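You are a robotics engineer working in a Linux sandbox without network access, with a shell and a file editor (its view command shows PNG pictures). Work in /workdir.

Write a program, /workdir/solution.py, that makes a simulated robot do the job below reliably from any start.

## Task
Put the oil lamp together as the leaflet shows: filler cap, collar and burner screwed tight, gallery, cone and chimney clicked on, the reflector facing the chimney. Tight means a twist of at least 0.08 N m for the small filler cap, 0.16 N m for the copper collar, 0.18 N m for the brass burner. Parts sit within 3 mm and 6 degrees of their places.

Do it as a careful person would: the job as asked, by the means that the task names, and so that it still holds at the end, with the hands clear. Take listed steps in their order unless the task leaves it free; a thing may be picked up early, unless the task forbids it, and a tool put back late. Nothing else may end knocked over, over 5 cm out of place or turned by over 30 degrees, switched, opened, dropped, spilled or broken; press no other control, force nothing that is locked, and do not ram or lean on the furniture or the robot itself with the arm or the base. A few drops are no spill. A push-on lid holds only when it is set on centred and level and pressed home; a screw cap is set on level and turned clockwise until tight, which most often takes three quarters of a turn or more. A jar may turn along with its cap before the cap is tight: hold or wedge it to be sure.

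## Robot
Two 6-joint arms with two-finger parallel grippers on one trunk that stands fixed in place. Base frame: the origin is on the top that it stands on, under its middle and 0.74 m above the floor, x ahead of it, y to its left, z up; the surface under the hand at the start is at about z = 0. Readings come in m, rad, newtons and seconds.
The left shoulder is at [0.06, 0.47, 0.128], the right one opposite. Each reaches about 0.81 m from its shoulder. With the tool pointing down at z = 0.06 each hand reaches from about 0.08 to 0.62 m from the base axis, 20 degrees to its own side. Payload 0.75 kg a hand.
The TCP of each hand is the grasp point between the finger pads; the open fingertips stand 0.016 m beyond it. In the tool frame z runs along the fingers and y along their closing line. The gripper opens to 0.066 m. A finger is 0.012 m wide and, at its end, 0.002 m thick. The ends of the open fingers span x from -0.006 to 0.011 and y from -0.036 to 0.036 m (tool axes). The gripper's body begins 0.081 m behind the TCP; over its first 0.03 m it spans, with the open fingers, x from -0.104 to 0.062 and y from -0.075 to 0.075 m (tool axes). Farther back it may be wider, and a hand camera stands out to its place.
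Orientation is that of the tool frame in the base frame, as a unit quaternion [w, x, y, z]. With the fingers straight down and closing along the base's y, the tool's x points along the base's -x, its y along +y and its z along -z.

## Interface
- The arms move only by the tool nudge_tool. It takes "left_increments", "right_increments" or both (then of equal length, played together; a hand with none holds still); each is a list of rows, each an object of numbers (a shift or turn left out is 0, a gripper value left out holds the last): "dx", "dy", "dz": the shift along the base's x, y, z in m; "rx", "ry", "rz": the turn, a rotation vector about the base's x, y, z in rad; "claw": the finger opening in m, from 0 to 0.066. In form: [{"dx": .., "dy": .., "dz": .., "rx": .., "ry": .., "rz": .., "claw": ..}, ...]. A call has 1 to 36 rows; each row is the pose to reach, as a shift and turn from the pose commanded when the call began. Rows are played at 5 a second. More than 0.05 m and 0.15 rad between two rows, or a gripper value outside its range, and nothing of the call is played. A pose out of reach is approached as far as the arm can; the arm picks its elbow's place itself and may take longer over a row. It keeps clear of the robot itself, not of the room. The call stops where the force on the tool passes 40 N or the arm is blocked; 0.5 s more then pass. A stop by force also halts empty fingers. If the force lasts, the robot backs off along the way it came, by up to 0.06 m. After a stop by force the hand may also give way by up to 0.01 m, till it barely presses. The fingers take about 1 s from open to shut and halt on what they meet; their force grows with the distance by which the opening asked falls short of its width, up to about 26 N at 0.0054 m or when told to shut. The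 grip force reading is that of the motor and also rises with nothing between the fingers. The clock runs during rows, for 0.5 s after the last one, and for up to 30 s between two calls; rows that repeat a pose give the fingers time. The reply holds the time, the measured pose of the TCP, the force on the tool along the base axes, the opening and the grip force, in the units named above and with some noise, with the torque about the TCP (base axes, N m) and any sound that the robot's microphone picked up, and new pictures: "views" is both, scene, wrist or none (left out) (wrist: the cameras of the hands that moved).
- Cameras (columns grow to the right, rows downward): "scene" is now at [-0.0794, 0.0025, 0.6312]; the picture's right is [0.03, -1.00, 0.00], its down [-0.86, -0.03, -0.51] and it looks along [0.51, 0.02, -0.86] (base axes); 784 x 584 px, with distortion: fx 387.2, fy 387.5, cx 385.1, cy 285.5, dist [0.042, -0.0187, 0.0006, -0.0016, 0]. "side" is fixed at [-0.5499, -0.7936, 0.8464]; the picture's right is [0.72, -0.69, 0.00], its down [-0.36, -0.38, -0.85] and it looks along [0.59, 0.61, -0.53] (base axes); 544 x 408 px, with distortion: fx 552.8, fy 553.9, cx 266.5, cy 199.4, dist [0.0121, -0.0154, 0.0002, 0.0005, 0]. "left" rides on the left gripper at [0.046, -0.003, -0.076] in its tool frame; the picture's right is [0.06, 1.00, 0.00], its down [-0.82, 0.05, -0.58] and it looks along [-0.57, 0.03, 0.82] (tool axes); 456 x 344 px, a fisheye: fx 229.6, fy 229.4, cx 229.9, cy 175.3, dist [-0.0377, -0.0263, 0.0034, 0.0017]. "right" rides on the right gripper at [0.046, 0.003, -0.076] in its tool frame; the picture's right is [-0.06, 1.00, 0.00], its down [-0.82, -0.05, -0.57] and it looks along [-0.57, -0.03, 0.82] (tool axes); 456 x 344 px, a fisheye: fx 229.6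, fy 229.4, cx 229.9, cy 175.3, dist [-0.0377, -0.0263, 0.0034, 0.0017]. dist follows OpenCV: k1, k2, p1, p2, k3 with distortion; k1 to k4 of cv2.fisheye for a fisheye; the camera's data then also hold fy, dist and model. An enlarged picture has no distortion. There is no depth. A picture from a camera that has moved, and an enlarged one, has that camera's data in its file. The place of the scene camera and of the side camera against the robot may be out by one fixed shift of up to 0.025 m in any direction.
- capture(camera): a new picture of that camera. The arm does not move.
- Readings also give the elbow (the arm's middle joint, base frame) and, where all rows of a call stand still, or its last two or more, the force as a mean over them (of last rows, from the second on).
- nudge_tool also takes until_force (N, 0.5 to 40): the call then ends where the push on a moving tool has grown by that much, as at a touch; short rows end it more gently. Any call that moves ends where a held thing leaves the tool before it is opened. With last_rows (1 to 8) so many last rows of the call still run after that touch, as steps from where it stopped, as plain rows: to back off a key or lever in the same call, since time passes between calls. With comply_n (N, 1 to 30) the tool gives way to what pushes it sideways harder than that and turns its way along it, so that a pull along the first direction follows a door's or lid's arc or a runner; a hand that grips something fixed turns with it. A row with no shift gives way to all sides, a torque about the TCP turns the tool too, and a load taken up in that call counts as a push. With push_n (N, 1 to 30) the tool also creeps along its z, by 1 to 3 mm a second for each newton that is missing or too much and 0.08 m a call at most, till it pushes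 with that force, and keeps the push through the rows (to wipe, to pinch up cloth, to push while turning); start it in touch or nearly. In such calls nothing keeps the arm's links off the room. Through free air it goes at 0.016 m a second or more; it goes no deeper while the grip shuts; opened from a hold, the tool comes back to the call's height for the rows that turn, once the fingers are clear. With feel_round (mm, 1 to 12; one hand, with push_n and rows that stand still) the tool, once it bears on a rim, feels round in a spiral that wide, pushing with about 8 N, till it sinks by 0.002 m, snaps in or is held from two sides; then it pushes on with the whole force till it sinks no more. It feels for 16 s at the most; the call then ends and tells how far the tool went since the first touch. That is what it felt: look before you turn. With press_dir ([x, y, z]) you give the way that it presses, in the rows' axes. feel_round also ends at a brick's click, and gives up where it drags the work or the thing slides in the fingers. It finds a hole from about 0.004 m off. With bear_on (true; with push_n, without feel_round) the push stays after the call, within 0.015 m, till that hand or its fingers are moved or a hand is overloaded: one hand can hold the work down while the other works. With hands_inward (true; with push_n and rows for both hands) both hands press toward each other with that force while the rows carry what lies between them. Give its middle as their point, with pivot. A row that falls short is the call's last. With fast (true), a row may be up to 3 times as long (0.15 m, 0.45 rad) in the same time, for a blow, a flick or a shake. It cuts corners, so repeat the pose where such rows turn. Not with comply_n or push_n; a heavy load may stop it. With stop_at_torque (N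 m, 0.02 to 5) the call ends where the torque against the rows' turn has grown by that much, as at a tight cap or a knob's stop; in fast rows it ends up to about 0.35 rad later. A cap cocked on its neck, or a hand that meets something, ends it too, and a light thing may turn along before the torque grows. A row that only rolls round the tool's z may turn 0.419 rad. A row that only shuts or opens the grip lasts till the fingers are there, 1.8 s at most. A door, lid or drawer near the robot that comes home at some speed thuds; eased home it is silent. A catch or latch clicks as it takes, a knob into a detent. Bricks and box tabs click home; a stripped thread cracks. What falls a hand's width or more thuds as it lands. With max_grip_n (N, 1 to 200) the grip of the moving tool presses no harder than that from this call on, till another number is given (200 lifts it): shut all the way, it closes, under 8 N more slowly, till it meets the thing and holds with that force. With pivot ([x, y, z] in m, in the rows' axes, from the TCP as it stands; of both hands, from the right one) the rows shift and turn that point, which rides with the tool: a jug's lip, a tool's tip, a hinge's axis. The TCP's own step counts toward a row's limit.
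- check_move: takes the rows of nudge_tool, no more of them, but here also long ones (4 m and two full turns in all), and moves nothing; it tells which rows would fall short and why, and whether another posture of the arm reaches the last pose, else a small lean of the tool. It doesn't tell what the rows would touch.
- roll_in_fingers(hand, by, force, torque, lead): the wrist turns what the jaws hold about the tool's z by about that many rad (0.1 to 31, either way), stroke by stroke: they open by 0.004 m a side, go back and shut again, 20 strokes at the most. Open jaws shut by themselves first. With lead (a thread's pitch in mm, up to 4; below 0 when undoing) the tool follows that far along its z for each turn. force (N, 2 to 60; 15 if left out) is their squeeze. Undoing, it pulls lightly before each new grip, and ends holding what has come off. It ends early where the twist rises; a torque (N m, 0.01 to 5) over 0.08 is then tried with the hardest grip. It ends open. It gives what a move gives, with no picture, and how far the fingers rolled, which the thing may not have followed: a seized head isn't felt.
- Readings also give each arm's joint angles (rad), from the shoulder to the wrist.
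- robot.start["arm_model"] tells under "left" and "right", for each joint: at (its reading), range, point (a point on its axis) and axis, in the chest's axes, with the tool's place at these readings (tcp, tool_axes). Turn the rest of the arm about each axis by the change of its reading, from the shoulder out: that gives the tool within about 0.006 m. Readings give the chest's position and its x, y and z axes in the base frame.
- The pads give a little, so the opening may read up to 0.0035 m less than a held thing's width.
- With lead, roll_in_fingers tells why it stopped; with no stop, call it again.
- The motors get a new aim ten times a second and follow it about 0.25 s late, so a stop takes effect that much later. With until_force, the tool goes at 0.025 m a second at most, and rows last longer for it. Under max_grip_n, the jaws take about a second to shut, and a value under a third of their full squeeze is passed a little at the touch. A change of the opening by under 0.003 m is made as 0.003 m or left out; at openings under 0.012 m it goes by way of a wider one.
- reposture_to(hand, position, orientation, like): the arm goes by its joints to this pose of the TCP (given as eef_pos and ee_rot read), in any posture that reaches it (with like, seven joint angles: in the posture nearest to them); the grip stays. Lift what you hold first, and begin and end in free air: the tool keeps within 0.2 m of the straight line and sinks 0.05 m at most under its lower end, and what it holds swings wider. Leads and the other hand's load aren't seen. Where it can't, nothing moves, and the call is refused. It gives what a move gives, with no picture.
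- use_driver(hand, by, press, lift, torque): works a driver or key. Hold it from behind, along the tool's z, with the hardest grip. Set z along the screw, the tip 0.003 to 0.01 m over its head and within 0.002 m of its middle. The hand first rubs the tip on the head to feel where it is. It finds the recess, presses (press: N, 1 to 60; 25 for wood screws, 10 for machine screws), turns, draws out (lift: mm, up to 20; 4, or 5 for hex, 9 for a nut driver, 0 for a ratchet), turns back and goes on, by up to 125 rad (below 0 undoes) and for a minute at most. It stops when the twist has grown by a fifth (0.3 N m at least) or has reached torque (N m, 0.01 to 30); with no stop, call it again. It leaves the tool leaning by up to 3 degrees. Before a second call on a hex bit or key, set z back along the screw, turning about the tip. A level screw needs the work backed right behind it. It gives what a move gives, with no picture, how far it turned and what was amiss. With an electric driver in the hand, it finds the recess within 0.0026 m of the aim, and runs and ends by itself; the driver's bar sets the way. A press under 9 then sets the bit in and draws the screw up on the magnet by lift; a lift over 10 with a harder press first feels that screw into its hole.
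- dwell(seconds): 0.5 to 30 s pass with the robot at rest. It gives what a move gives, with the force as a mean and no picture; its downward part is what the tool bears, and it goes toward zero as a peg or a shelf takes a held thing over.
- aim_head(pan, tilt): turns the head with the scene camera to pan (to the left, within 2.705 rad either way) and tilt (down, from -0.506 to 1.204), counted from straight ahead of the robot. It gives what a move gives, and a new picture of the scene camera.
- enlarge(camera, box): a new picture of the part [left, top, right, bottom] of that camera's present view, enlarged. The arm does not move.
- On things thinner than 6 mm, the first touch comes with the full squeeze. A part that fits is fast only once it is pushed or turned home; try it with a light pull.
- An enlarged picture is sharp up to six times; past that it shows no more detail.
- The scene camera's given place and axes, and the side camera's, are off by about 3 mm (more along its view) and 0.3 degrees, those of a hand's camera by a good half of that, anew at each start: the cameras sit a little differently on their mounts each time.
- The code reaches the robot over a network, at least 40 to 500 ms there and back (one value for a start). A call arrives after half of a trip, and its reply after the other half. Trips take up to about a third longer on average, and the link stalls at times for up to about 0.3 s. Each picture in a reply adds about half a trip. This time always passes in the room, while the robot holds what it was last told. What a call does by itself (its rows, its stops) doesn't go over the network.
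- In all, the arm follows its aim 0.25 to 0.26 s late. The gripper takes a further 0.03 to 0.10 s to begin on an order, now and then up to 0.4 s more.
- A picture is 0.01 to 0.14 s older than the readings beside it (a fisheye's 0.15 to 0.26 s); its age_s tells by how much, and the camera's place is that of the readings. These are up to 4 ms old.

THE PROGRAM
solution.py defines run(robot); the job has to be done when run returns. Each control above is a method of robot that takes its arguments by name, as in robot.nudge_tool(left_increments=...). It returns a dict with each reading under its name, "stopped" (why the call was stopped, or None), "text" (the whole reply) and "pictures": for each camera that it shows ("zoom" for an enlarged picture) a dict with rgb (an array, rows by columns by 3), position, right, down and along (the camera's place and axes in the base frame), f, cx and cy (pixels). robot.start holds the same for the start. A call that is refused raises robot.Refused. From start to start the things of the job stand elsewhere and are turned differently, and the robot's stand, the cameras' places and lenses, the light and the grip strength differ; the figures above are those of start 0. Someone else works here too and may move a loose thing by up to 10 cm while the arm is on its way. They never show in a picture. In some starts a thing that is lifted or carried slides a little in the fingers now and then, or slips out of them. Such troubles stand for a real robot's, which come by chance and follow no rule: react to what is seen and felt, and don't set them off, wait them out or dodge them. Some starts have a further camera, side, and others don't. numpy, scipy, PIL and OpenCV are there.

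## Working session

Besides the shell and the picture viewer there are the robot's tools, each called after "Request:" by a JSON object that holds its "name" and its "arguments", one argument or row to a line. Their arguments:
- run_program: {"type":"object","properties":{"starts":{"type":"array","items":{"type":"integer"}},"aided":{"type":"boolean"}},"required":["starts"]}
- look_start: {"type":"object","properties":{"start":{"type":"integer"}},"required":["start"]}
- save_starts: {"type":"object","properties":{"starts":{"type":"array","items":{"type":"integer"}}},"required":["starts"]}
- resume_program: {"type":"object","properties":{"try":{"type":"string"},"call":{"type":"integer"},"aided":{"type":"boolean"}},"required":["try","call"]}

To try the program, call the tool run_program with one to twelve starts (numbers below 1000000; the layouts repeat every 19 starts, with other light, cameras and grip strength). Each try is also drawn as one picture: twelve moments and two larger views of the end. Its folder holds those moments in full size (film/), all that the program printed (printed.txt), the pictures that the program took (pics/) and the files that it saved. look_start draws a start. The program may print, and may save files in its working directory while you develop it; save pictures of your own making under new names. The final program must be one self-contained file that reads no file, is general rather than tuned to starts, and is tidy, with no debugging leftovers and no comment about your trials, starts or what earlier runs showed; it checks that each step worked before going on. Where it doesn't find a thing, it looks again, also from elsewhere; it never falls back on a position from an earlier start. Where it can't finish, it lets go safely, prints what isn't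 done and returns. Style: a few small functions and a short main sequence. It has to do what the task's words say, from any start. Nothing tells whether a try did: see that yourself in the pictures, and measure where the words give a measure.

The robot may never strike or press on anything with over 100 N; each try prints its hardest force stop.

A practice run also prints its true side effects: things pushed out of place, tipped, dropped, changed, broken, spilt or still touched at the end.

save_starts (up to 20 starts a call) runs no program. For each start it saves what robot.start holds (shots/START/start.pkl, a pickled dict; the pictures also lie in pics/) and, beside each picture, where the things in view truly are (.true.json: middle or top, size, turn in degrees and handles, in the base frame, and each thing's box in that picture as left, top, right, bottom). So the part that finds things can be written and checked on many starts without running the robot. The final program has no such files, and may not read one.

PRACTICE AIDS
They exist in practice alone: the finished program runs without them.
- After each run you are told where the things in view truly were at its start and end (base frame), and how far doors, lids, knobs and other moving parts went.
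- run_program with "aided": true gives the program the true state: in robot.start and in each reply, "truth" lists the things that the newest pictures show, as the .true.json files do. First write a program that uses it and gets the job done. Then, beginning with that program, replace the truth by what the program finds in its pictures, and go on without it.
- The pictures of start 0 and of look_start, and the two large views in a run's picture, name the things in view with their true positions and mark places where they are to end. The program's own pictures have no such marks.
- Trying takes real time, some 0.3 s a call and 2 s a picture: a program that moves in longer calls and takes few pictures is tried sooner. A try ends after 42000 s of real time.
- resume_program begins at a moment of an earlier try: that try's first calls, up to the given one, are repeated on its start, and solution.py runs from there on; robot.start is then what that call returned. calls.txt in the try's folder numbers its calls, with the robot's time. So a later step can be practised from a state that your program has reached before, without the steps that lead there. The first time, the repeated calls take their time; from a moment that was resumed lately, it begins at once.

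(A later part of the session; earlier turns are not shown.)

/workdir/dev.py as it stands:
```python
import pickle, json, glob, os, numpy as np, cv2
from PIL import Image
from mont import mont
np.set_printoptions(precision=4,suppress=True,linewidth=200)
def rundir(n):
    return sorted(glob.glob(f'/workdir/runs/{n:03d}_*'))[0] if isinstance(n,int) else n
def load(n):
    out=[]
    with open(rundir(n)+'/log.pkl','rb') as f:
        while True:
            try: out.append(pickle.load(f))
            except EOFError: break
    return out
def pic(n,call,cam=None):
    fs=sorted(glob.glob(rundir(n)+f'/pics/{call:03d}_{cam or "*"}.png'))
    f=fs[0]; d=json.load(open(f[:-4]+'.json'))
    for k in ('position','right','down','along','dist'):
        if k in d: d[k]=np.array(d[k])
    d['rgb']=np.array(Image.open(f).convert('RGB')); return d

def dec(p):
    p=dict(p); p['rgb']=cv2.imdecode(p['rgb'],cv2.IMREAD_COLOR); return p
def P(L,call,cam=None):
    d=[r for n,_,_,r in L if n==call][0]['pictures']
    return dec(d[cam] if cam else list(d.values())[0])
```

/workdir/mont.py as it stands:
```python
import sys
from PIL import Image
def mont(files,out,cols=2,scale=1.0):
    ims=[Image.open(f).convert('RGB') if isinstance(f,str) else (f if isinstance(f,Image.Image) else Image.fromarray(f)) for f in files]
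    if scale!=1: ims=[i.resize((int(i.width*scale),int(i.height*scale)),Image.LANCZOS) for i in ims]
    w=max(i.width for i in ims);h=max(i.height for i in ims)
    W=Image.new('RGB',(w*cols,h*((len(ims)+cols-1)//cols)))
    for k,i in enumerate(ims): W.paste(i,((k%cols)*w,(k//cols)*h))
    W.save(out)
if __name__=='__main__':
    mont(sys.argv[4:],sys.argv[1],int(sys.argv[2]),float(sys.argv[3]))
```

View /workdir/start0/pics/000_scene.png

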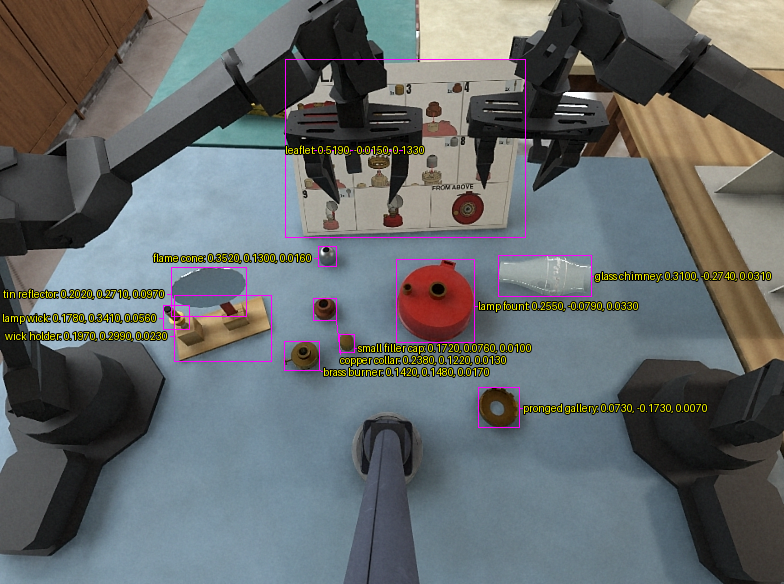

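```bash
cd /workdir && ls v | head -80; cat runs/030_start0/notes.txt | sed -n 1,140p | cut -c1-200
```

```text
a.png
b.png
m0.png
m1.png
m2.png
#6 fount 0.8927 0.8927 0.8927 True [ 0.26 -0.08 -0.01]
#8 holder 0.7407 0.2469 0.7407 True [0.21 0.3  0.  ]
#10 fount view 0.9156 [  7.88  11.24 -10.89   4.08  -3.06  -0.33]
#12 fount view 0.9182 [-2.02  1.54 -0.96 -0.03  0.07  0.06]
#14 fount view 0.8783 [-3.95  0.27  1.53  0.2  -0.24 -0.37]
#16 fount view 0.8891 [ 4.11 -0.49  0.6  -0.05 -0.11  0.14]
#18 fount view 0.8672 [ 0.7  -0.94  0.37 -0.4  -0.01 -0.08]
#20 fount view 0.9506 [-0.74 -0.43 -0.6  -0.15 -0.14 -0.13]
#22 fount view 0.9305 [-0.37  0.16  0.68  0.27 -0.44 -0.15]
#26 fount view 0.9204 [-0.07 -5.04 -5.64 -2.36  0.99  0.94]
#28 fount view 0.9333 [ 1.38  2.74  0.57 -0.18  0.33 -0.37]
#30 fount view 0.8333 [-1.55  2.62  1.69 -0.18  0.08 -0.02]
#32 fount view 0.908 [ 0.37  2.83  1.57  0.02  0.26 -0.06]
#34 fount view 0.9472 [ 1.15 -0.05 -0.1  -0.17 -0.43 -0.27]
#36 fount view 0.883 [ 0.96  1.77  0.58  0.11 -0.14 -0.08]
#38 fount view 0.9564 [ 0.26  0.39  0.41 -0.12  0.2  -0.06]
#40 misses [0.12 1.15 1.07 1.15 0.97 0.94 0.81 1.53 0.59 0.67 0.69 0.97 0.25 0.63 0.52] [-19.12  -7.84   0.88  66.73 -38.13  -1.76   3.37   0.09  -6.15   0.64  -0.39  -0.04  -2.73  -3.67   7.36  -7.83
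  -3.28   6.51]
#42 fount 0.8725 0.8725 0.8725 True [ 0.26 -0.08  0.  ]
#43 holder 0.7423 0.233 0.7423 True [0.2 0.3 0. ]
#44 chimney 0.5616 0.5616 0.3129 True [ 0.3  -0.35  0.05]
#45 gallery 0.8143 0.8143 0.8143 True [ 0.08 -0.18  0.  ]
#46 burner 0.8319 0.8319 0.8319 True [0.15 0.14 0.  ]
#47 collar 0.8185 0.8185 0.8185 True [0.24 0.12 0.  ]
#48 cone 0.8852 0.8852 0.8852 True [0.36 0.13 0.  ]
#49 cap 0.7 0.7 0.7 True [0.18 0.07 0.  ]
#49 MISSING []
#49 CKPT survey
#49 work place 0.0581 [ 0.23 -0.03] -80.0 [ 0.26 -0.08] -109.0672
#51 locate fount 0.9583 [ 0.26 -0.    0.68 -0.25 -0.08 -0.01]
#52    settle [ 0.   -0.2  -5.81]
#53    settle [-0.6   0.78  1.8 ]
#54    settle [ 1.31 -0.37 -0.17]
#55    settle [ 1.24 -1.18 -0.59]
#56    settle [-2.81  0.66 -1.31]
#57 locate fount 0.9595 [ 0.02 -0.21  0.31  0.04  0.   -0.06]
#58    settle [ 0.85 -0.8  -1.27]
#59    settle [-1.09  0.41  0.37]
#60 at grasp [-1.46 -0.96 -0.5 ]
#61 grip fount 0.0288
#62 slid p [231.39 -31.79  82.79] F [-2.1 -6.  -6.1] M [ 0.12 -0.09  0.02] op 0.0288 q6 -0.298
#63 down p [231.36 -30.38  72.99] F [-0.3 -0.1  0.2] M [-0.13  0.01 -0.01] op 0.0288 q6 -0.298
#68 [ 0.23 -0.03  0.  ]
#70 fount 0.8539 0.8539 0.8539 True [ 0.23 -0.03  0.  ]
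#71    T fount [0.227, -0.029, 0.033] -80.0 0 
#71 CKPT placed
#73 cap 0.66 0.66 0.66 True [0.18 0.07 0.  ]
#75 locate cap 0.75 [ 1.48 -0.89  0.95  0.41  0.07 -0.02]
#76    settle [-1.74 -1.21 -5.95]
#77    settle [ 1.14  2.11 -0.68]
#78    settle [1.4  1.13 1.78]
#79    settle [1.21 1.09 1.97]
#80    settle [-1.39  0.59 -0.26]
#81 locate cap 0.75 [ 0.22  0.04  0.28  0.02 -0.2  -0.06]
#82    settle [ 0.58  1.5  -0.87]
#83    settle [1.12 0.26 1.22]
#84    settle [0.01 0.02 0.38]
#85 at grasp [ 0.24 -0.38 -0.06]
#86 grip cap 0.0238
#90   lamp left 0.9686 [ 1.11 -0.57  1.26  0.42 -0.35  0.08]
#91   lamp right 0.965 [-0.82  1.53 -1.3  -0.5   0.33 -0.22]
#91   part 0.8182 moved [ 0.3   0.41  0.16  0.23 -0.14  0.  ] on lamp [-4.37  0.88 93.29] 0.7759
#92    settle [-2.21 -1.85 -2.13]
#93    settle [1.35 0.16 1.38]
#94    settle [-1.4  -0.05  0.96]
#95    settle [ 2.9  -0.13  1.45]
#96    settle [ 0.88 -0.16 -1.18]
#97   lamp left 0.9634 [-0.12  0.43 -0.17  0.09 -0.01 -0.06]
#98   lamp right 0.9607 [-0.97  1.03 -0.98 -0.58  0.35 -0.14]
#98   part 0.9054 moved [ 0.07 -0.06 -0.08  0.01 -0.13 -0.  ] on lamp [ 0.09 -0.74 75.21] 0.2338
#99    settle [0.74 2.54 1.2 ]
#100    settle [-2.88 -3.54  3.15]
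#101    settle [-1.4  -0.77 -4.65]
#102    settle [ 0.49 -0.94 -0.62]
#103    settle [ 0.09 -1.74 -1.04]
#104   lamp left 0.942 [ 0.4  -0.17  0.17  0.03 -0.12 -0.51]
#105   lamp right 0.9245 [-1.03  1.37 -1.29 -0.63  0.46  0.39]
#105   part 0.8267 moved [ 0.02  0.02  0.07  0.06 -0.04 -0.  ] on lamp [-1.88 -0.44 67.95] 0.2643
#106 sunk [ 0.5  -0.12 59.06]
#107   lamp left 0.9617 [-0.01 -0.04 -0.02 -0.    0.    0.01]
#108   lamp right 0.9504 [-1.17  1.32 -1.21 -0.64  0.44  0.43]
#108   part 0.8784 moved [-0.04  0.05  0.02  0.13  0.06  0.  ] on lamp [ 0.41 -0.13 59.1 ] 0.1891
#114    T cap [0.2, 0.017, 0.067] -15.0 0 
#114    T fount [0.227, -0.029, 0.033] -80.0 0 
#114 CKPT cap_in
#116 locate cap 0.77 [-0.66 -0.44 -3.39 -0.05 -0.22  0.01]
#117    settle [-0.51  1.14 -1.  ]
#118    settle [1.27 0.69 1.1 ]
#119    settle [-1.3  -0.59  2.06]
#120    settle [-0.84  0.07 -0.15]
#121 locate cap 0.73 [ 0.34  0.17  0.43  0.07 -0.11  0.03]
#122    settle [-1.5   0.66 -1.96]
#123    settle [ 1.73 -1.86  1.78]
#124    settle [ 0.68  0.33 -0.06]
#125 at grasp [ 1.2   0.04 -2.23]
#126 grip cap 0.0233
#128 twisted p [207.81  14.14  79.45] F [-0.8  2.   2.9] M [-0.16  0.02  0.02] op 0.0233 q6 -2.923
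#133    T cap [0.2, 0.017, 0.065] 15.0 0 
#133    T fount [0.227, -0.029, 0.033] -80.0 0 
#136 locate cap 0.77 [-0.64  0.04 -0.11  0.09 -0.14  0.01]
#137    settle [ 0.85  0.86 -0.16]
#138    settle [ 0.74  0.43 -1.36]
#139 locate cap 0.77 [ 0.18  0.03  0.06  0.07 -0.03  0.01]
#140    settle [ 0.76 -0.26 -2.52]
#141    settle [ 1.93 -0.98  1.66]
#142    settle [-0.04 -0.64  1.84]
#143 at grasp [ 0.64  0.6  -1.16]
#144 grip cap 0.0233
#146 twisted p [207.88  13.72  77.64] F [-0.3  0.4  4.2] M [ 0.14 -0.05  0.06] op 0.0233 q6 -2.927
#151    T cap [0.2, 0.018, 0.064] 46.0 0 
#151    T fount [0.226, -0.028, 0.033] -80.0 0 
#154 locate cap 0.76 [-0.37 -0.69  0.46  0.   -0.3   0.01]
#155    settle [-2.74  2.   -1.01]
#156    settle [ 0.4  -0.94  1.4 ]
#157    settle [ 0.43 -0.87  1.41]
#158 locate cap 0.76 [ 0.41  0.22 -0.37 -0.05 -0.22  0.  ]
#159    settle [ 1.88 -0.79 -0.12]
#160    settle [ 0.6   1.58 -0.49]
#161    settle [-1.06  0.54  0.69]
#162    settle [-1.27 -1.79  0.86]
#163    settle [-1.26 -0.14 -0.82]
#164 at grasp [-0.07  0.14 -0.41]
#165 grip cap 0.024
#167 twisted p [207.72  14.53  75.11] F [-0.4 -2.3  3.9] M [0.04 0.15 0.01] op 0.024 q6 -2.927
#172    T cap [0.199, 0.019, 0.063] 76.0 0 
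#172    T fount [0.226, -0.027, 0.033] -80.0 0 
#175 locate cap 0.76 [-0.55  0.41 -0.43  0.01 -0.03  0.  ]
#176    settle [-0.16  0.24 -0.36]
#177 locate cap 0.79 [ 0.25  0.02  0.24  0.11  0.14 -0.  ]
#178    settle [-1.28 -0.14 -0.08]
#179    settle [-0.19 -0.69  1.43]
#180 at grasp [-0.56  1.14  0.8 ]
#181 grip cap 0.0233
#183 !! {'stopped': 'stopped in row 8 (left hand): the torque grew by the amount asked; the commanded pose is now the measured o
#183 twisted p [205.69  15.17  73.83] F [ 0.1 -0.6  1.6] M [-0.1   0.   -0.16] op 0.0235 q6 1.354
#188    T cap [0.199, 0.018, 0.062] -9.0 0 
#188    T fount [0.226, -0.027, 0.033] -80.0 0 
#190 locate cap 0.79 [ 0.63 -0.33 -1.02  0.04 -0.33  0.02]
#191    settle [ 0.79  0.65 -1.48]
#192    settle [-0.54  0.66  0.22]
```

```bash
cd /workdir && ls runs | head -60 | tr '\n' ' '; ls runs/001*/pics runs/002*/pics | head -60; cat start0/pics/000_scene.json | head -c 600; ls shots/0 shots/0/pics; cat shots/0/pics/000_scene.true.json
```

```text
002_start1 003_start1 004_start1 005_start1 006_start0 006_start14 006_start16 006_start2 006_start4 006_start7 007_start11 007_start3 007_start6 008_start11 009_start11 010_start11 010_start3 011_start11 012_start11 013_start11 014_start11 015_start11 016_start11 017_start11 018_start11 019_start11 020_start11 021_start11 021_start3 022_start0 022_start1 022_start2 022_start3 022_start4 022_start5 022_start6 022_start7 022_start8 022_start9 023_start10 023_start12 023_start13 023_start14 023_start15 023_start16 023_start17 023_start18 024_start5 025_start5 026_start5 027_start5 028_start11 028_start5 029_start5 030_start0 030_start5 031_start0 runs/002_start1/pics:
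000_left.json
000_left.png
000_right.json
000_right.png
000_scene.json
000_scene.png
000_side.json
000_side.png
001_zoom.json
001_zoom.png
{"position": [-0.0794, 0.0025, 0.6312], "right": [0.0317, -0.9995, 0.0], "down": [-0.8572, -0.0272, -0.5143], "along": [0.514, 0.0163, -0.8576], "f": 387.2, "cx": 385.1, "cy": 285.5, "fy": 387.5, "dist": [0.042, -0.0187, 0.0006, -0.0016, 0], "model": "radial", "age_s": 0.046}shots/0:
pics
start.pkl

shots/0/pics:
000_left.json
000_left.png
000_left.true.json
000_right.json
000_right.png
000_right.true.json
000_scene.json
000_scene.png
000_scene.true.json
000_side.json
000_side.png
000_side.true.json
{"time_s": 0.0, "things": [{"name": "lamp fount", "centre": [0.255, -0.079, 0.033], "size": [0.138, 0.147, 0.066], "yaw": -109.0, "tilt": 0, "foot_top_z": [0.0, 0.066], "box": [396, 259, 474, 342]}, {"name": "lamp wick", "centre": [0.178, 0.341, 0.056], "size": [0.022, 0.022, 0.101], "yaw": -66.0, "tilt": 0, "foot_top_z": [0.005, 0.106], "box": [163, 305, 189, 329]}, {"name": "tin reflector", "centre": [0.202, 0.271, 0.097], "size": [0.1, 0.013, 0.185], "yaw": -66.0, "tilt": 2, "foot_top_z": [0.005, 0.19], "box": [171, 267, 246, 316]}, {"name": "small filler cap", "centre": [0.172, 0.076, 0.01], "size": [0.025, 0.025, 0.02], "yaw": -16.0, "tilt": 0, "foot_top_z": [0.0, 0.021], "box": [339, 334, 354, 352]}, {"name": "copper collar", "centre": [0.238, 0.122, 0.013], "size": [0.04, 0.04, 0.026], "yaw": -175.0, "tilt": 0, "foot_top_z": [0.0, 0.026], "box": [313, 298, 336, 320]}, {"name": "brass burner", "centre": [0.142, 0.148, 0.017], "size": [0.056, 0.044, 0.033], "yaw": 111.0, "tilt": 0, "foot_top_z": [0.0, 0.033], "box": [284, 341, 319, 370]}, {"name": "pronged gallery", "centre": [0.073, -0.173, 0.007], "size": [0.06, 0.06, 0.013], "yaw":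 -81.0, "tilt": 0, "foot_top_z": [0.0, 0.013], "box": [478, 387, 519, 427]}, {"name": "flame cone", "centre": [0.352, 0.13, 0.016], "size": [0.032, 0.032, 0.031], "yaw": 43.0, "tilt": 0, "foot_top_z": [0.0, 0.031], "box": [318, 246, 336, 266]}, {"name": "glass chimney", "centre": [0.31, -0.274, 0.031], "size": [0.075, 0.075, 0.15], "yaw": 11.0, "tilt": 100, "foot_top_z": [-0.03, 0.092], "box": [498, 255, 591, 296]}, {"name": "leaflet", "centre": [0.519, -0.015, 0.133], "size": [0.42, 0.193, 0.265], "yaw": -85.0, "tilt": 0, "foot_top_z": [0.0, 0.265], "box": [285, 59, 525, 237]}, {"name": "wick holder", "centre": [0.197, 0.299, 0.023], "size": [0.155, 0.072, 0.045], "yaw": -66.0, "tilt": 0, "foot_top_z": [0.0, 0.045], "box": [174, 295, 271, 361]}]}ls: cannot access 'runs/001*/pics': No such file or directory
```

```bash
cd /workdir && ls runs/002_start1/pics runs/003_start1/pics | tr '\n' ' '; python - <<'E'
from dv import *
L=load('runs/002_start1')
for n,name,kw,r in L[:14]: print(n,name,str(kw)[:100])
E
```

```text
runs/002_start1/pics: 000_left.json 000_left.png 000_right.json 000_right.png 000_scene.json 000_scene.png 000_side.json 000_side.png 001_zoom.json 001_zoom.png  runs/003_start1/pics: 000_left.json 000_left.png 000_right.json 000_right.png 000_scene.json 000_scene.png 000_side.json 000_side.png 001_zoom.json 001_zoom.png 002_zoom.json 002_zoom.png 003_zoom.json 003_zoom.png 004_zoom.json 004_zoom.png 005_zoom.json 005_zoom.png 006_zoom.json 006_zoom.png 007_zoom.json 007_zoom.png 009_zoom.json 009_zoom.png 010_zoom.json 010_zoom.png 011_zoom.json 011_zoom.png 012_zoom.json 012_zoom.png 013_zoom.json 013_zoom.png Traceback (most recent call last):
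  File "<stdin>", line 2, in <module>
  File "/workdir/dev.py", line 9, in load
    with open(rundir(n)+'/log.pkl','rb') as f:
         ~~~~^^^^^^^^^^^^^^^^^^^^^^^^^^^
FileNotFoundError: [Errno 2] No such file or directory: 'runs/002_start1/log.pkl'
```

```bash
cd /workdir && python mont.py v/a.png 4 0.45 runs/003_start1/pics/0{01,02,03,04,05,06,07,09,10,11,12,13}_zoom.png; ls runs/004_start1/pics runs/005_start1/pics | grep png | tr '\n' ' '
```

```text
000_left.png 000_right.png 000_scene.png 000_side.png 000_left.png 000_right.png 000_scene.png 000_side.png 001_zoom.png 002_zoom.png 003_zoom.png 004_zoom.png 005_zoom.png 006_zoom.png 007_zoom.png 008_zoom.png 009_zoom.png 011_zoom.png 015_right.png 016_zoom.png 020_right.png 021_zoom.png 025_right.png 026_zoom.png 030_right.png 031_zoom.png 035_right.png 036_zoom.png 040_right.png 041_zoom.png 045_right.png 046_zoom.png 050_right.png 051_zoom.png 055_right.png 057_zoom.png 063_left.png 065_zoom.png 068_left.png 070_zoom.png 074_left.png 075_zoom.png 079_left.png 080_zoom.png 084_left.png 085_zoom.png 
```

View /workdir/v/a.png

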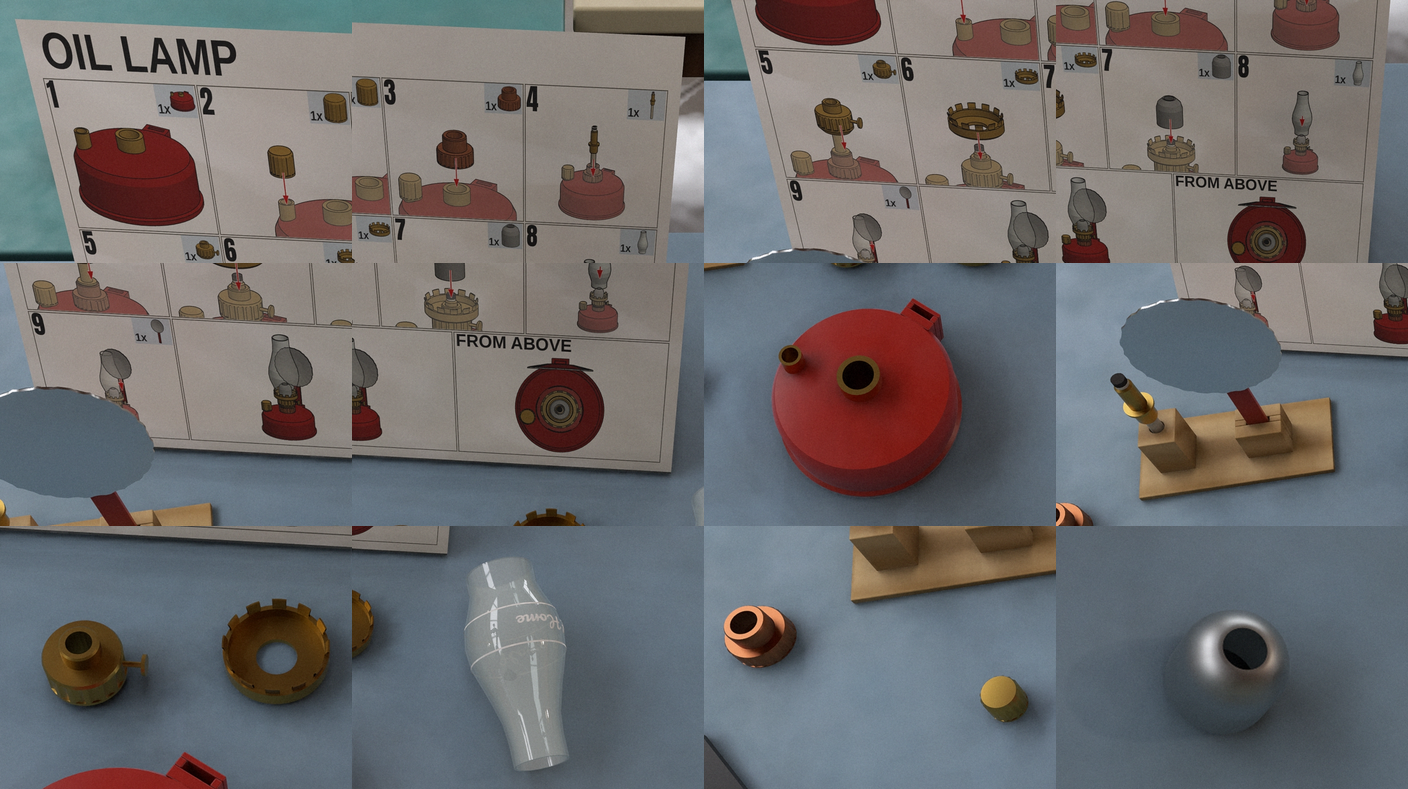

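```bash
cd /workdir && cat runs/031_start0/notes.txt | cut -c1-160; sed -n 140,400p runs/030_start0/notes.txt | grep -v settle | cut -c1-180
```

```text
#265 [ 1.26  0.59  1.02 -0.06  1.52 -0.12]
#272 same sd [0.4  1.43 2.16 1.16 2.53 9.75 0.89 5.7  1.46]
#272 [[ -1.    0.5 -10.9   3.3  16.    8.8  -4.6  -5.    5.2]
 [  0.6   1.6  -9.2  -1.1  11.7  10.6  -2.4  -4.6   0.2]
 [  1.    2.2  -6.5  -1.4  10.7   3.3  -4.5   5.6  -1.8]
 [ -0.1   0.3  -3.8   1.9  11.3  -6.8  -4.8   9.3   3.2]
 [ -0.    3.1 -10.1   0.    8.5  19.   -4.7  -5.6   0.2]
 [  0.4   2.1  -8.1  -0.1  14.4   2.3  -4.8   7.3   0.2]
 [  0.8  -1.3  -5.5   1.2  16.3  -9.7  -5.    3.3   0.2]]
#276 hold sd [0. 0. 0. 0. 0. 0. 0. 0. 0.]
#276 [[ 0.8 -1.3 -5.5  1.2 16.3 -9.7 -5.   3.3  0.2]
 [ 0.8 -1.3 -5.5  1.2 16.3 -9.7 -5.   3.3  0.2]
 [ 0.8 -1.3 -5.5  1.2 16.3 -9.7 -5.   3.3  0.2]
 [ 0.8 -1.3 -5.5  1.2 16.3 -9.7 -5.   3.3  0.2]]
#283 same slow sd [0.4  0.5  0.72 0.7  1.71 3.41 0.86 1.78 0.75]
#283 [[ 2.1  0.7 -7.6 -2.3 15.4 -1.1 -4.8  1.3 -1.8]
 [ 0.4  2.4 -8.5 -1.2 11.3  8.8 -2.4  1.8  0.2]
 [ 0.7  1.2 -6.9 -0.1 13.4  0.1 -4.8  5.   0.2]
 [ 1.4  1.2 -7.1 -1.5 12.5  2.1 -4.5  1.4  0.2]
 [ 1.1  1.7 -6.2 -1.3  9.2  5.  -4.5  1.2  2.2]
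 [ 1.6  2.1 -6.7 -2.3  9.5  6.1 -4.8  1.1  0.2]
 [ 0.9  1.1 -6.6 -0.4 13.3 -0.8 -4.9  5.2  0.2]]
#290 from 20 above sd [0.09 0.28 0.87 0.21 0.19 3.14 0.08 2.44 1.15]
#290 [[ 0.7  0.7 -6.1 -0.6 13.3 -2.6 -2.9  5.4 -1.8]
 [ 0.7  1.1 -7.6 -0.7 13.6  1.8 -3.   2.7 -1.8]
 [ 0.4  1.4 -8.1 -0.4 13.6  3.5 -2.9  2.4  2.2]
 [ 0.5  0.8 -6.3 -0.3 13.9 -3.  -2.8  6.7  0.2]
 [ 0.5  0.6 -5.7 -0.1 14.2 -5.5 -2.8  8.1  0.2]
 [ 0.5  1.3 -7.4 -0.5 14.   0.6 -2.9  5.2  0.2]
 [ 0.6  1.2 -6.2 -0.6 13.8 -3.1 -3.   8.6  0.2]]
#304 steps down 1mm sd [0.17 0.52 1.33 0.11 1.46 4.11 0.05 2.04 1.  ]
#304 [[ 0.5  1.6 -7.8 -0.6 13.6  2.6 -3.   4.3  0.2]
 [ 0.6  1.3 -6.8 -0.6 13.2 -0.1 -3.   5.6  0.2]
 [ 0.8  1.  -5.5 -1.  12.4 -3.  -3.1  6.9  0.3]
 [ 0.9  0.7 -4.7 -0.9 12.4 -5.7 -3.1  7.9  0.3]
 [ 0.5  1.6 -5.8 -0.8 12.3 -1.9 -3.   8.6  0.3]
 [ 0.4  2.  -7.2 -0.8 11.7  3.9 -3.   4.5  0.3]
 [ 0.3  2.5 -8.6 -0.9 11.   9.7 -3.1  0.5  2.3]
 [ 0.3  2.5 -7.6 -0.9 10.7  6.9 -3.1  3.6  2.3]
 [ 0.5  2.  -6.6 -1.  10.1  4.6 -3.1  3.4  2.3]
 [ 0.6  1.8 -5.6 -1.   9.9  1.7 -3.1  5.4  2.3]
 [ 0.7  1.5 -4.8 -1.   9.3  0.  -3.2  5.9  2.3]
 [ 0.7  1.2 -3.9 -0.8  9.1 -2.7 -3.1  7.   2.3]
 [ 0.7  1.4 -4.5 -0.8  8.8 -0.1 -3.1  5.6  2.3]
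 [ 0.7  1.7 -4.8 -1.   8.9  0.7 -3.1  6.   2.3]]
#193 locate cap 0.72 [ 0.09 -0.24  0.61 -0.02 -0.02  0.  ]
#197 at grasp [-0.08  1.36  0.52]
#198 grip cap 0.0233
#199 pressed p [206.89  14.13  73.88] F [-0.66  2.62 12.58] M [-0.14 -0.11  0.02] op 0.0233 q6 2.948
#200 !! {'stopped': 'stopped in row 7 (left hand): the torque grew by the amount asked; the commanded pose is now the measured o
#200 twisted p [206.55  13.94  73.35] F [-0.4  0.3  0.2] M [-0.14  0.08 -0.08] op 0.0233 q6 2.819
#205    T cap [0.198, 0.018, 0.062] -15.0 0 
#205    T fount [0.226, -0.027, 0.033] -80.0 0 
#209 fount 0.6678 0.6678 0.6678 True [ 0.23 -0.03  0.  ]
#210 confirm cap 0.79 [-0.03  0.08  0.38 -0.18  0.4   0.08]
#210 CKPT cap
#212 collar 0.8263 0.8263 0.8263 True [0.24 0.12 0.  ]
#214 locate collar 0.8403 [ 0.58 -0.95  2.65  0.82  0.11 -0.03]
#220 locate collar 0.8288 [ 0.16  0.19 -0.04  0.06 -0.04 -0.03]
#222 at grasp [0.64 0.15 0.08]
#223 grip collar 0.0362
#227   lamp left 0.87 [ 0.83 -0.26  0.97  0.38 -0.38 -0.77]
#228   lamp right 0.9143 [ 0.56  2.13 -1.05 -0.61  0.18  0.43]
#228   part 0.9207 moved [-0.51 -0.62 -0.29 -0.32 -0.47  0.  ] on lamp [-0.56  0.99 98.17] 1.2638
#234   lamp left 0.875 [-0.02 -0.02  0.04  0.02 -0.13 -0.03]
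#235   lamp right 0.8883 [ 0.42  2.06 -1.   -0.64  0.31  0.41]
#235   part 0.9513 moved [-0.13 -0.58 -0.35 -0.8   0.35  0.01] on lamp [-1.25 -0.73 74.24] 0.8955
#238   lamp left 0.8723 [ 0.41 -0.22  0.05 -0.04 -0.03  0.  ]
#239   lamp right 0.8599 [ 0.18  2.39 -1.11 -0.59  0.35  0.48]
#239   part 0.9394 moved [ 0.03  0.01 -0.03  0.04 -0.12  0.01] on lamp [ 0.2  -0.57 69.44] 0.4163
#240 sunk [ 1.82 -0.58 65.45]
#241   lamp left 0.8155 [-0.13  0.43  0.19  0.08 -0.    0.14]
#242   lamp right 0.8544 [ 0.25  2.   -1.29 -0.62  0.35  0.44]
#242   part 0.8952 moved [-0.13  0.53  0.08  2.83  0.61  0.03] on lamp [ 1.64 -0.55 65.35] 2.4387
#248   lamp left 0.8821 [-0.17 -0.41 -0.36 -0.16  0.13  0.05]
#249   lamp right 0.9148 [ 0.32  2.3  -0.85 -0.5   0.21  0.26]
#249   part 0.9 moved [ 0.1  -0.   -0.25  0.24 -0.3   0.02] on lamp [ 0.39 -0.38 76.67] 0.5966
#254   lamp left 0.8875 [ 0.35  0.11 -0.06  0.04 -0.05 -0.11]
#255   lamp right 0.866 [ 0.06  2.24 -0.83 -0.55  0.29  0.31]
#255   part 0.9159 moved [-0.13  0.05  0.12  0.04  0.35  0.01] on lamp [ 0.33 -0.63 69.06] 0.242
#256 sunk [-0.57 -0.33 59.53]
#257   lamp left 0.8515 [-0.34  0.79  0.33  0.03  0.    0.14]
#258   lamp right 0.852 [ 0.54  2.1  -1.33 -0.57  0.29  0.25]
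#258   part 0.8381 moved [ 0.01 -0.1   0.28 -0.39 -0.01  0.01] on lamp [ 0.34 -0.14 59.48] 0.3954
#264    T collar [0.221, -0.028, 0.073] 168.0 0 
#264    T fount [0.225, -0.027, 0.033] -80.0 0 
#264 CKPT collar_in
#266 locate collar 0.8689 [-0.43 -0.8   0.65 -0.13 -0.14 -0.01]
#269 locate collar 0.8566 [ 0.26 -0.07  0.42 -0.03 -0.03 -0.02]
#273 at grasp [-1.02  0.53 -3.07]
#274 grip collar 0.0377
#276 twisted p [228.78 -32.46  80.63] F [-0.1 -3.4  2.1] M [ 0.11  0.01 -0.04] op 0.0372 q6 -2.927
#281    T collar [0.219, -0.028, 0.071] -163.0 0 
#281    T fount [0.223, -0.027, 0.033] -82.0 0 
#284 locate collar 0.8327 [-0.68  0.44 -0.54 -0.16 -0.22  0.02]
#286 locate collar 0.8449 [-0.17  0.01  0.28 -0.06  0.03  0.  ]
#291 at grasp [ 0.32 -1.   -1.49]
#292 grip collar 0.037
#294 twisted p [225.82 -30.24  76.42] F [ 0.9 -4.4  5.5] M [0.19 0.02 0.04] op 0.0362 q6 -2.925
#299    T collar [0.217, -0.027, 0.07] -128.0 0 
#299    T fount [0.222, -0.026, 0.033] -83.0 0 
#302 locate collar 0.8307 [-0.43  0.34  0.7  -0.12 -0.21  0.01]
#304 locate collar 0.8525 [-0.09  0.05  0.08 -0.01  0.01 -0.01]
#307 at grasp [ 0.83 -0.92 -2.85]
#308 grip collar 0.0389
#310 twisted p [224.6  -27.72  76.75] F [-0.8  3.5  5.4] M [ 0.09 -0.08  0.07] op 0.0389 q6 -2.920
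#315    T collar [0.217, -0.025, 0.068] -97.0 0 
#315    T fount [0.221, -0.024, 0.033] -83.0 0 
#318 locate collar 0.864 [-0.48  0.05  0.13 -0.12 -0.15  0.01]
#323 locate collar 0.8361 [-0.02  0.02  0.2  -0.02  0.01 -0.01]
#329 at grasp [-0.04 -0.22 -0.02]
#330 grip collar 0.0384
#332 !! {'stopped': 'stopped in row 8 (left hand): the torque grew by the amount asked; the commanded pose is now the measured o
#332 twisted p [222.85 -28.14  73.37] F [-0.2  0.8 -4.9] M [-0.01 -0.06 -0.06] op 0.0377 q6 1.393
#337    T collar [0.216, -0.024, 0.068] 176.0 0 
#337    T fount [0.22, -0.022, 0.033] -73.0 0 
#339 locate collar 0.8675 [ 1.51 -0.32 -0.56 -0.05 -0.17 -0.01]
#343 locate collar 0.8734 [-0.09 -0.11  0.21 -0.05 -0.03 -0.01]
#347 at grasp [ 0.23  1.12 -4.88]
#348 grip collar 0.0386
#349 pressed p [223.25 -29.02  80.22] F [ 1.06 -3.41  6.54] M [ 0.03 -0.09 -0.02] op 0.0384 q6 2.686
#350 !! {'stopped': 'stopped in row 14 (left hand): the torque grew by the amount asked; the commanded pose is now the measured 
#350 twisted p [222.74 -28.18  78.02] F [ 0.8 -0.5  3.9] M [0.12 0.06 0.01] op 0.036 q6 2.347
#355    T collar [0.215, -0.023, 0.068] 176.0 0 
#355    T fount [0.219, -0.022, 0.033] -73.0 0 
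#359 fount 0.7186 0.7186 0.7186 True [ 0.22 -0.03  0.  ]
#360 confirm collar 0.856 [-0.27  0.02  1.35 -0.04  0.4  -0.03]
#360 CKPT collar
```

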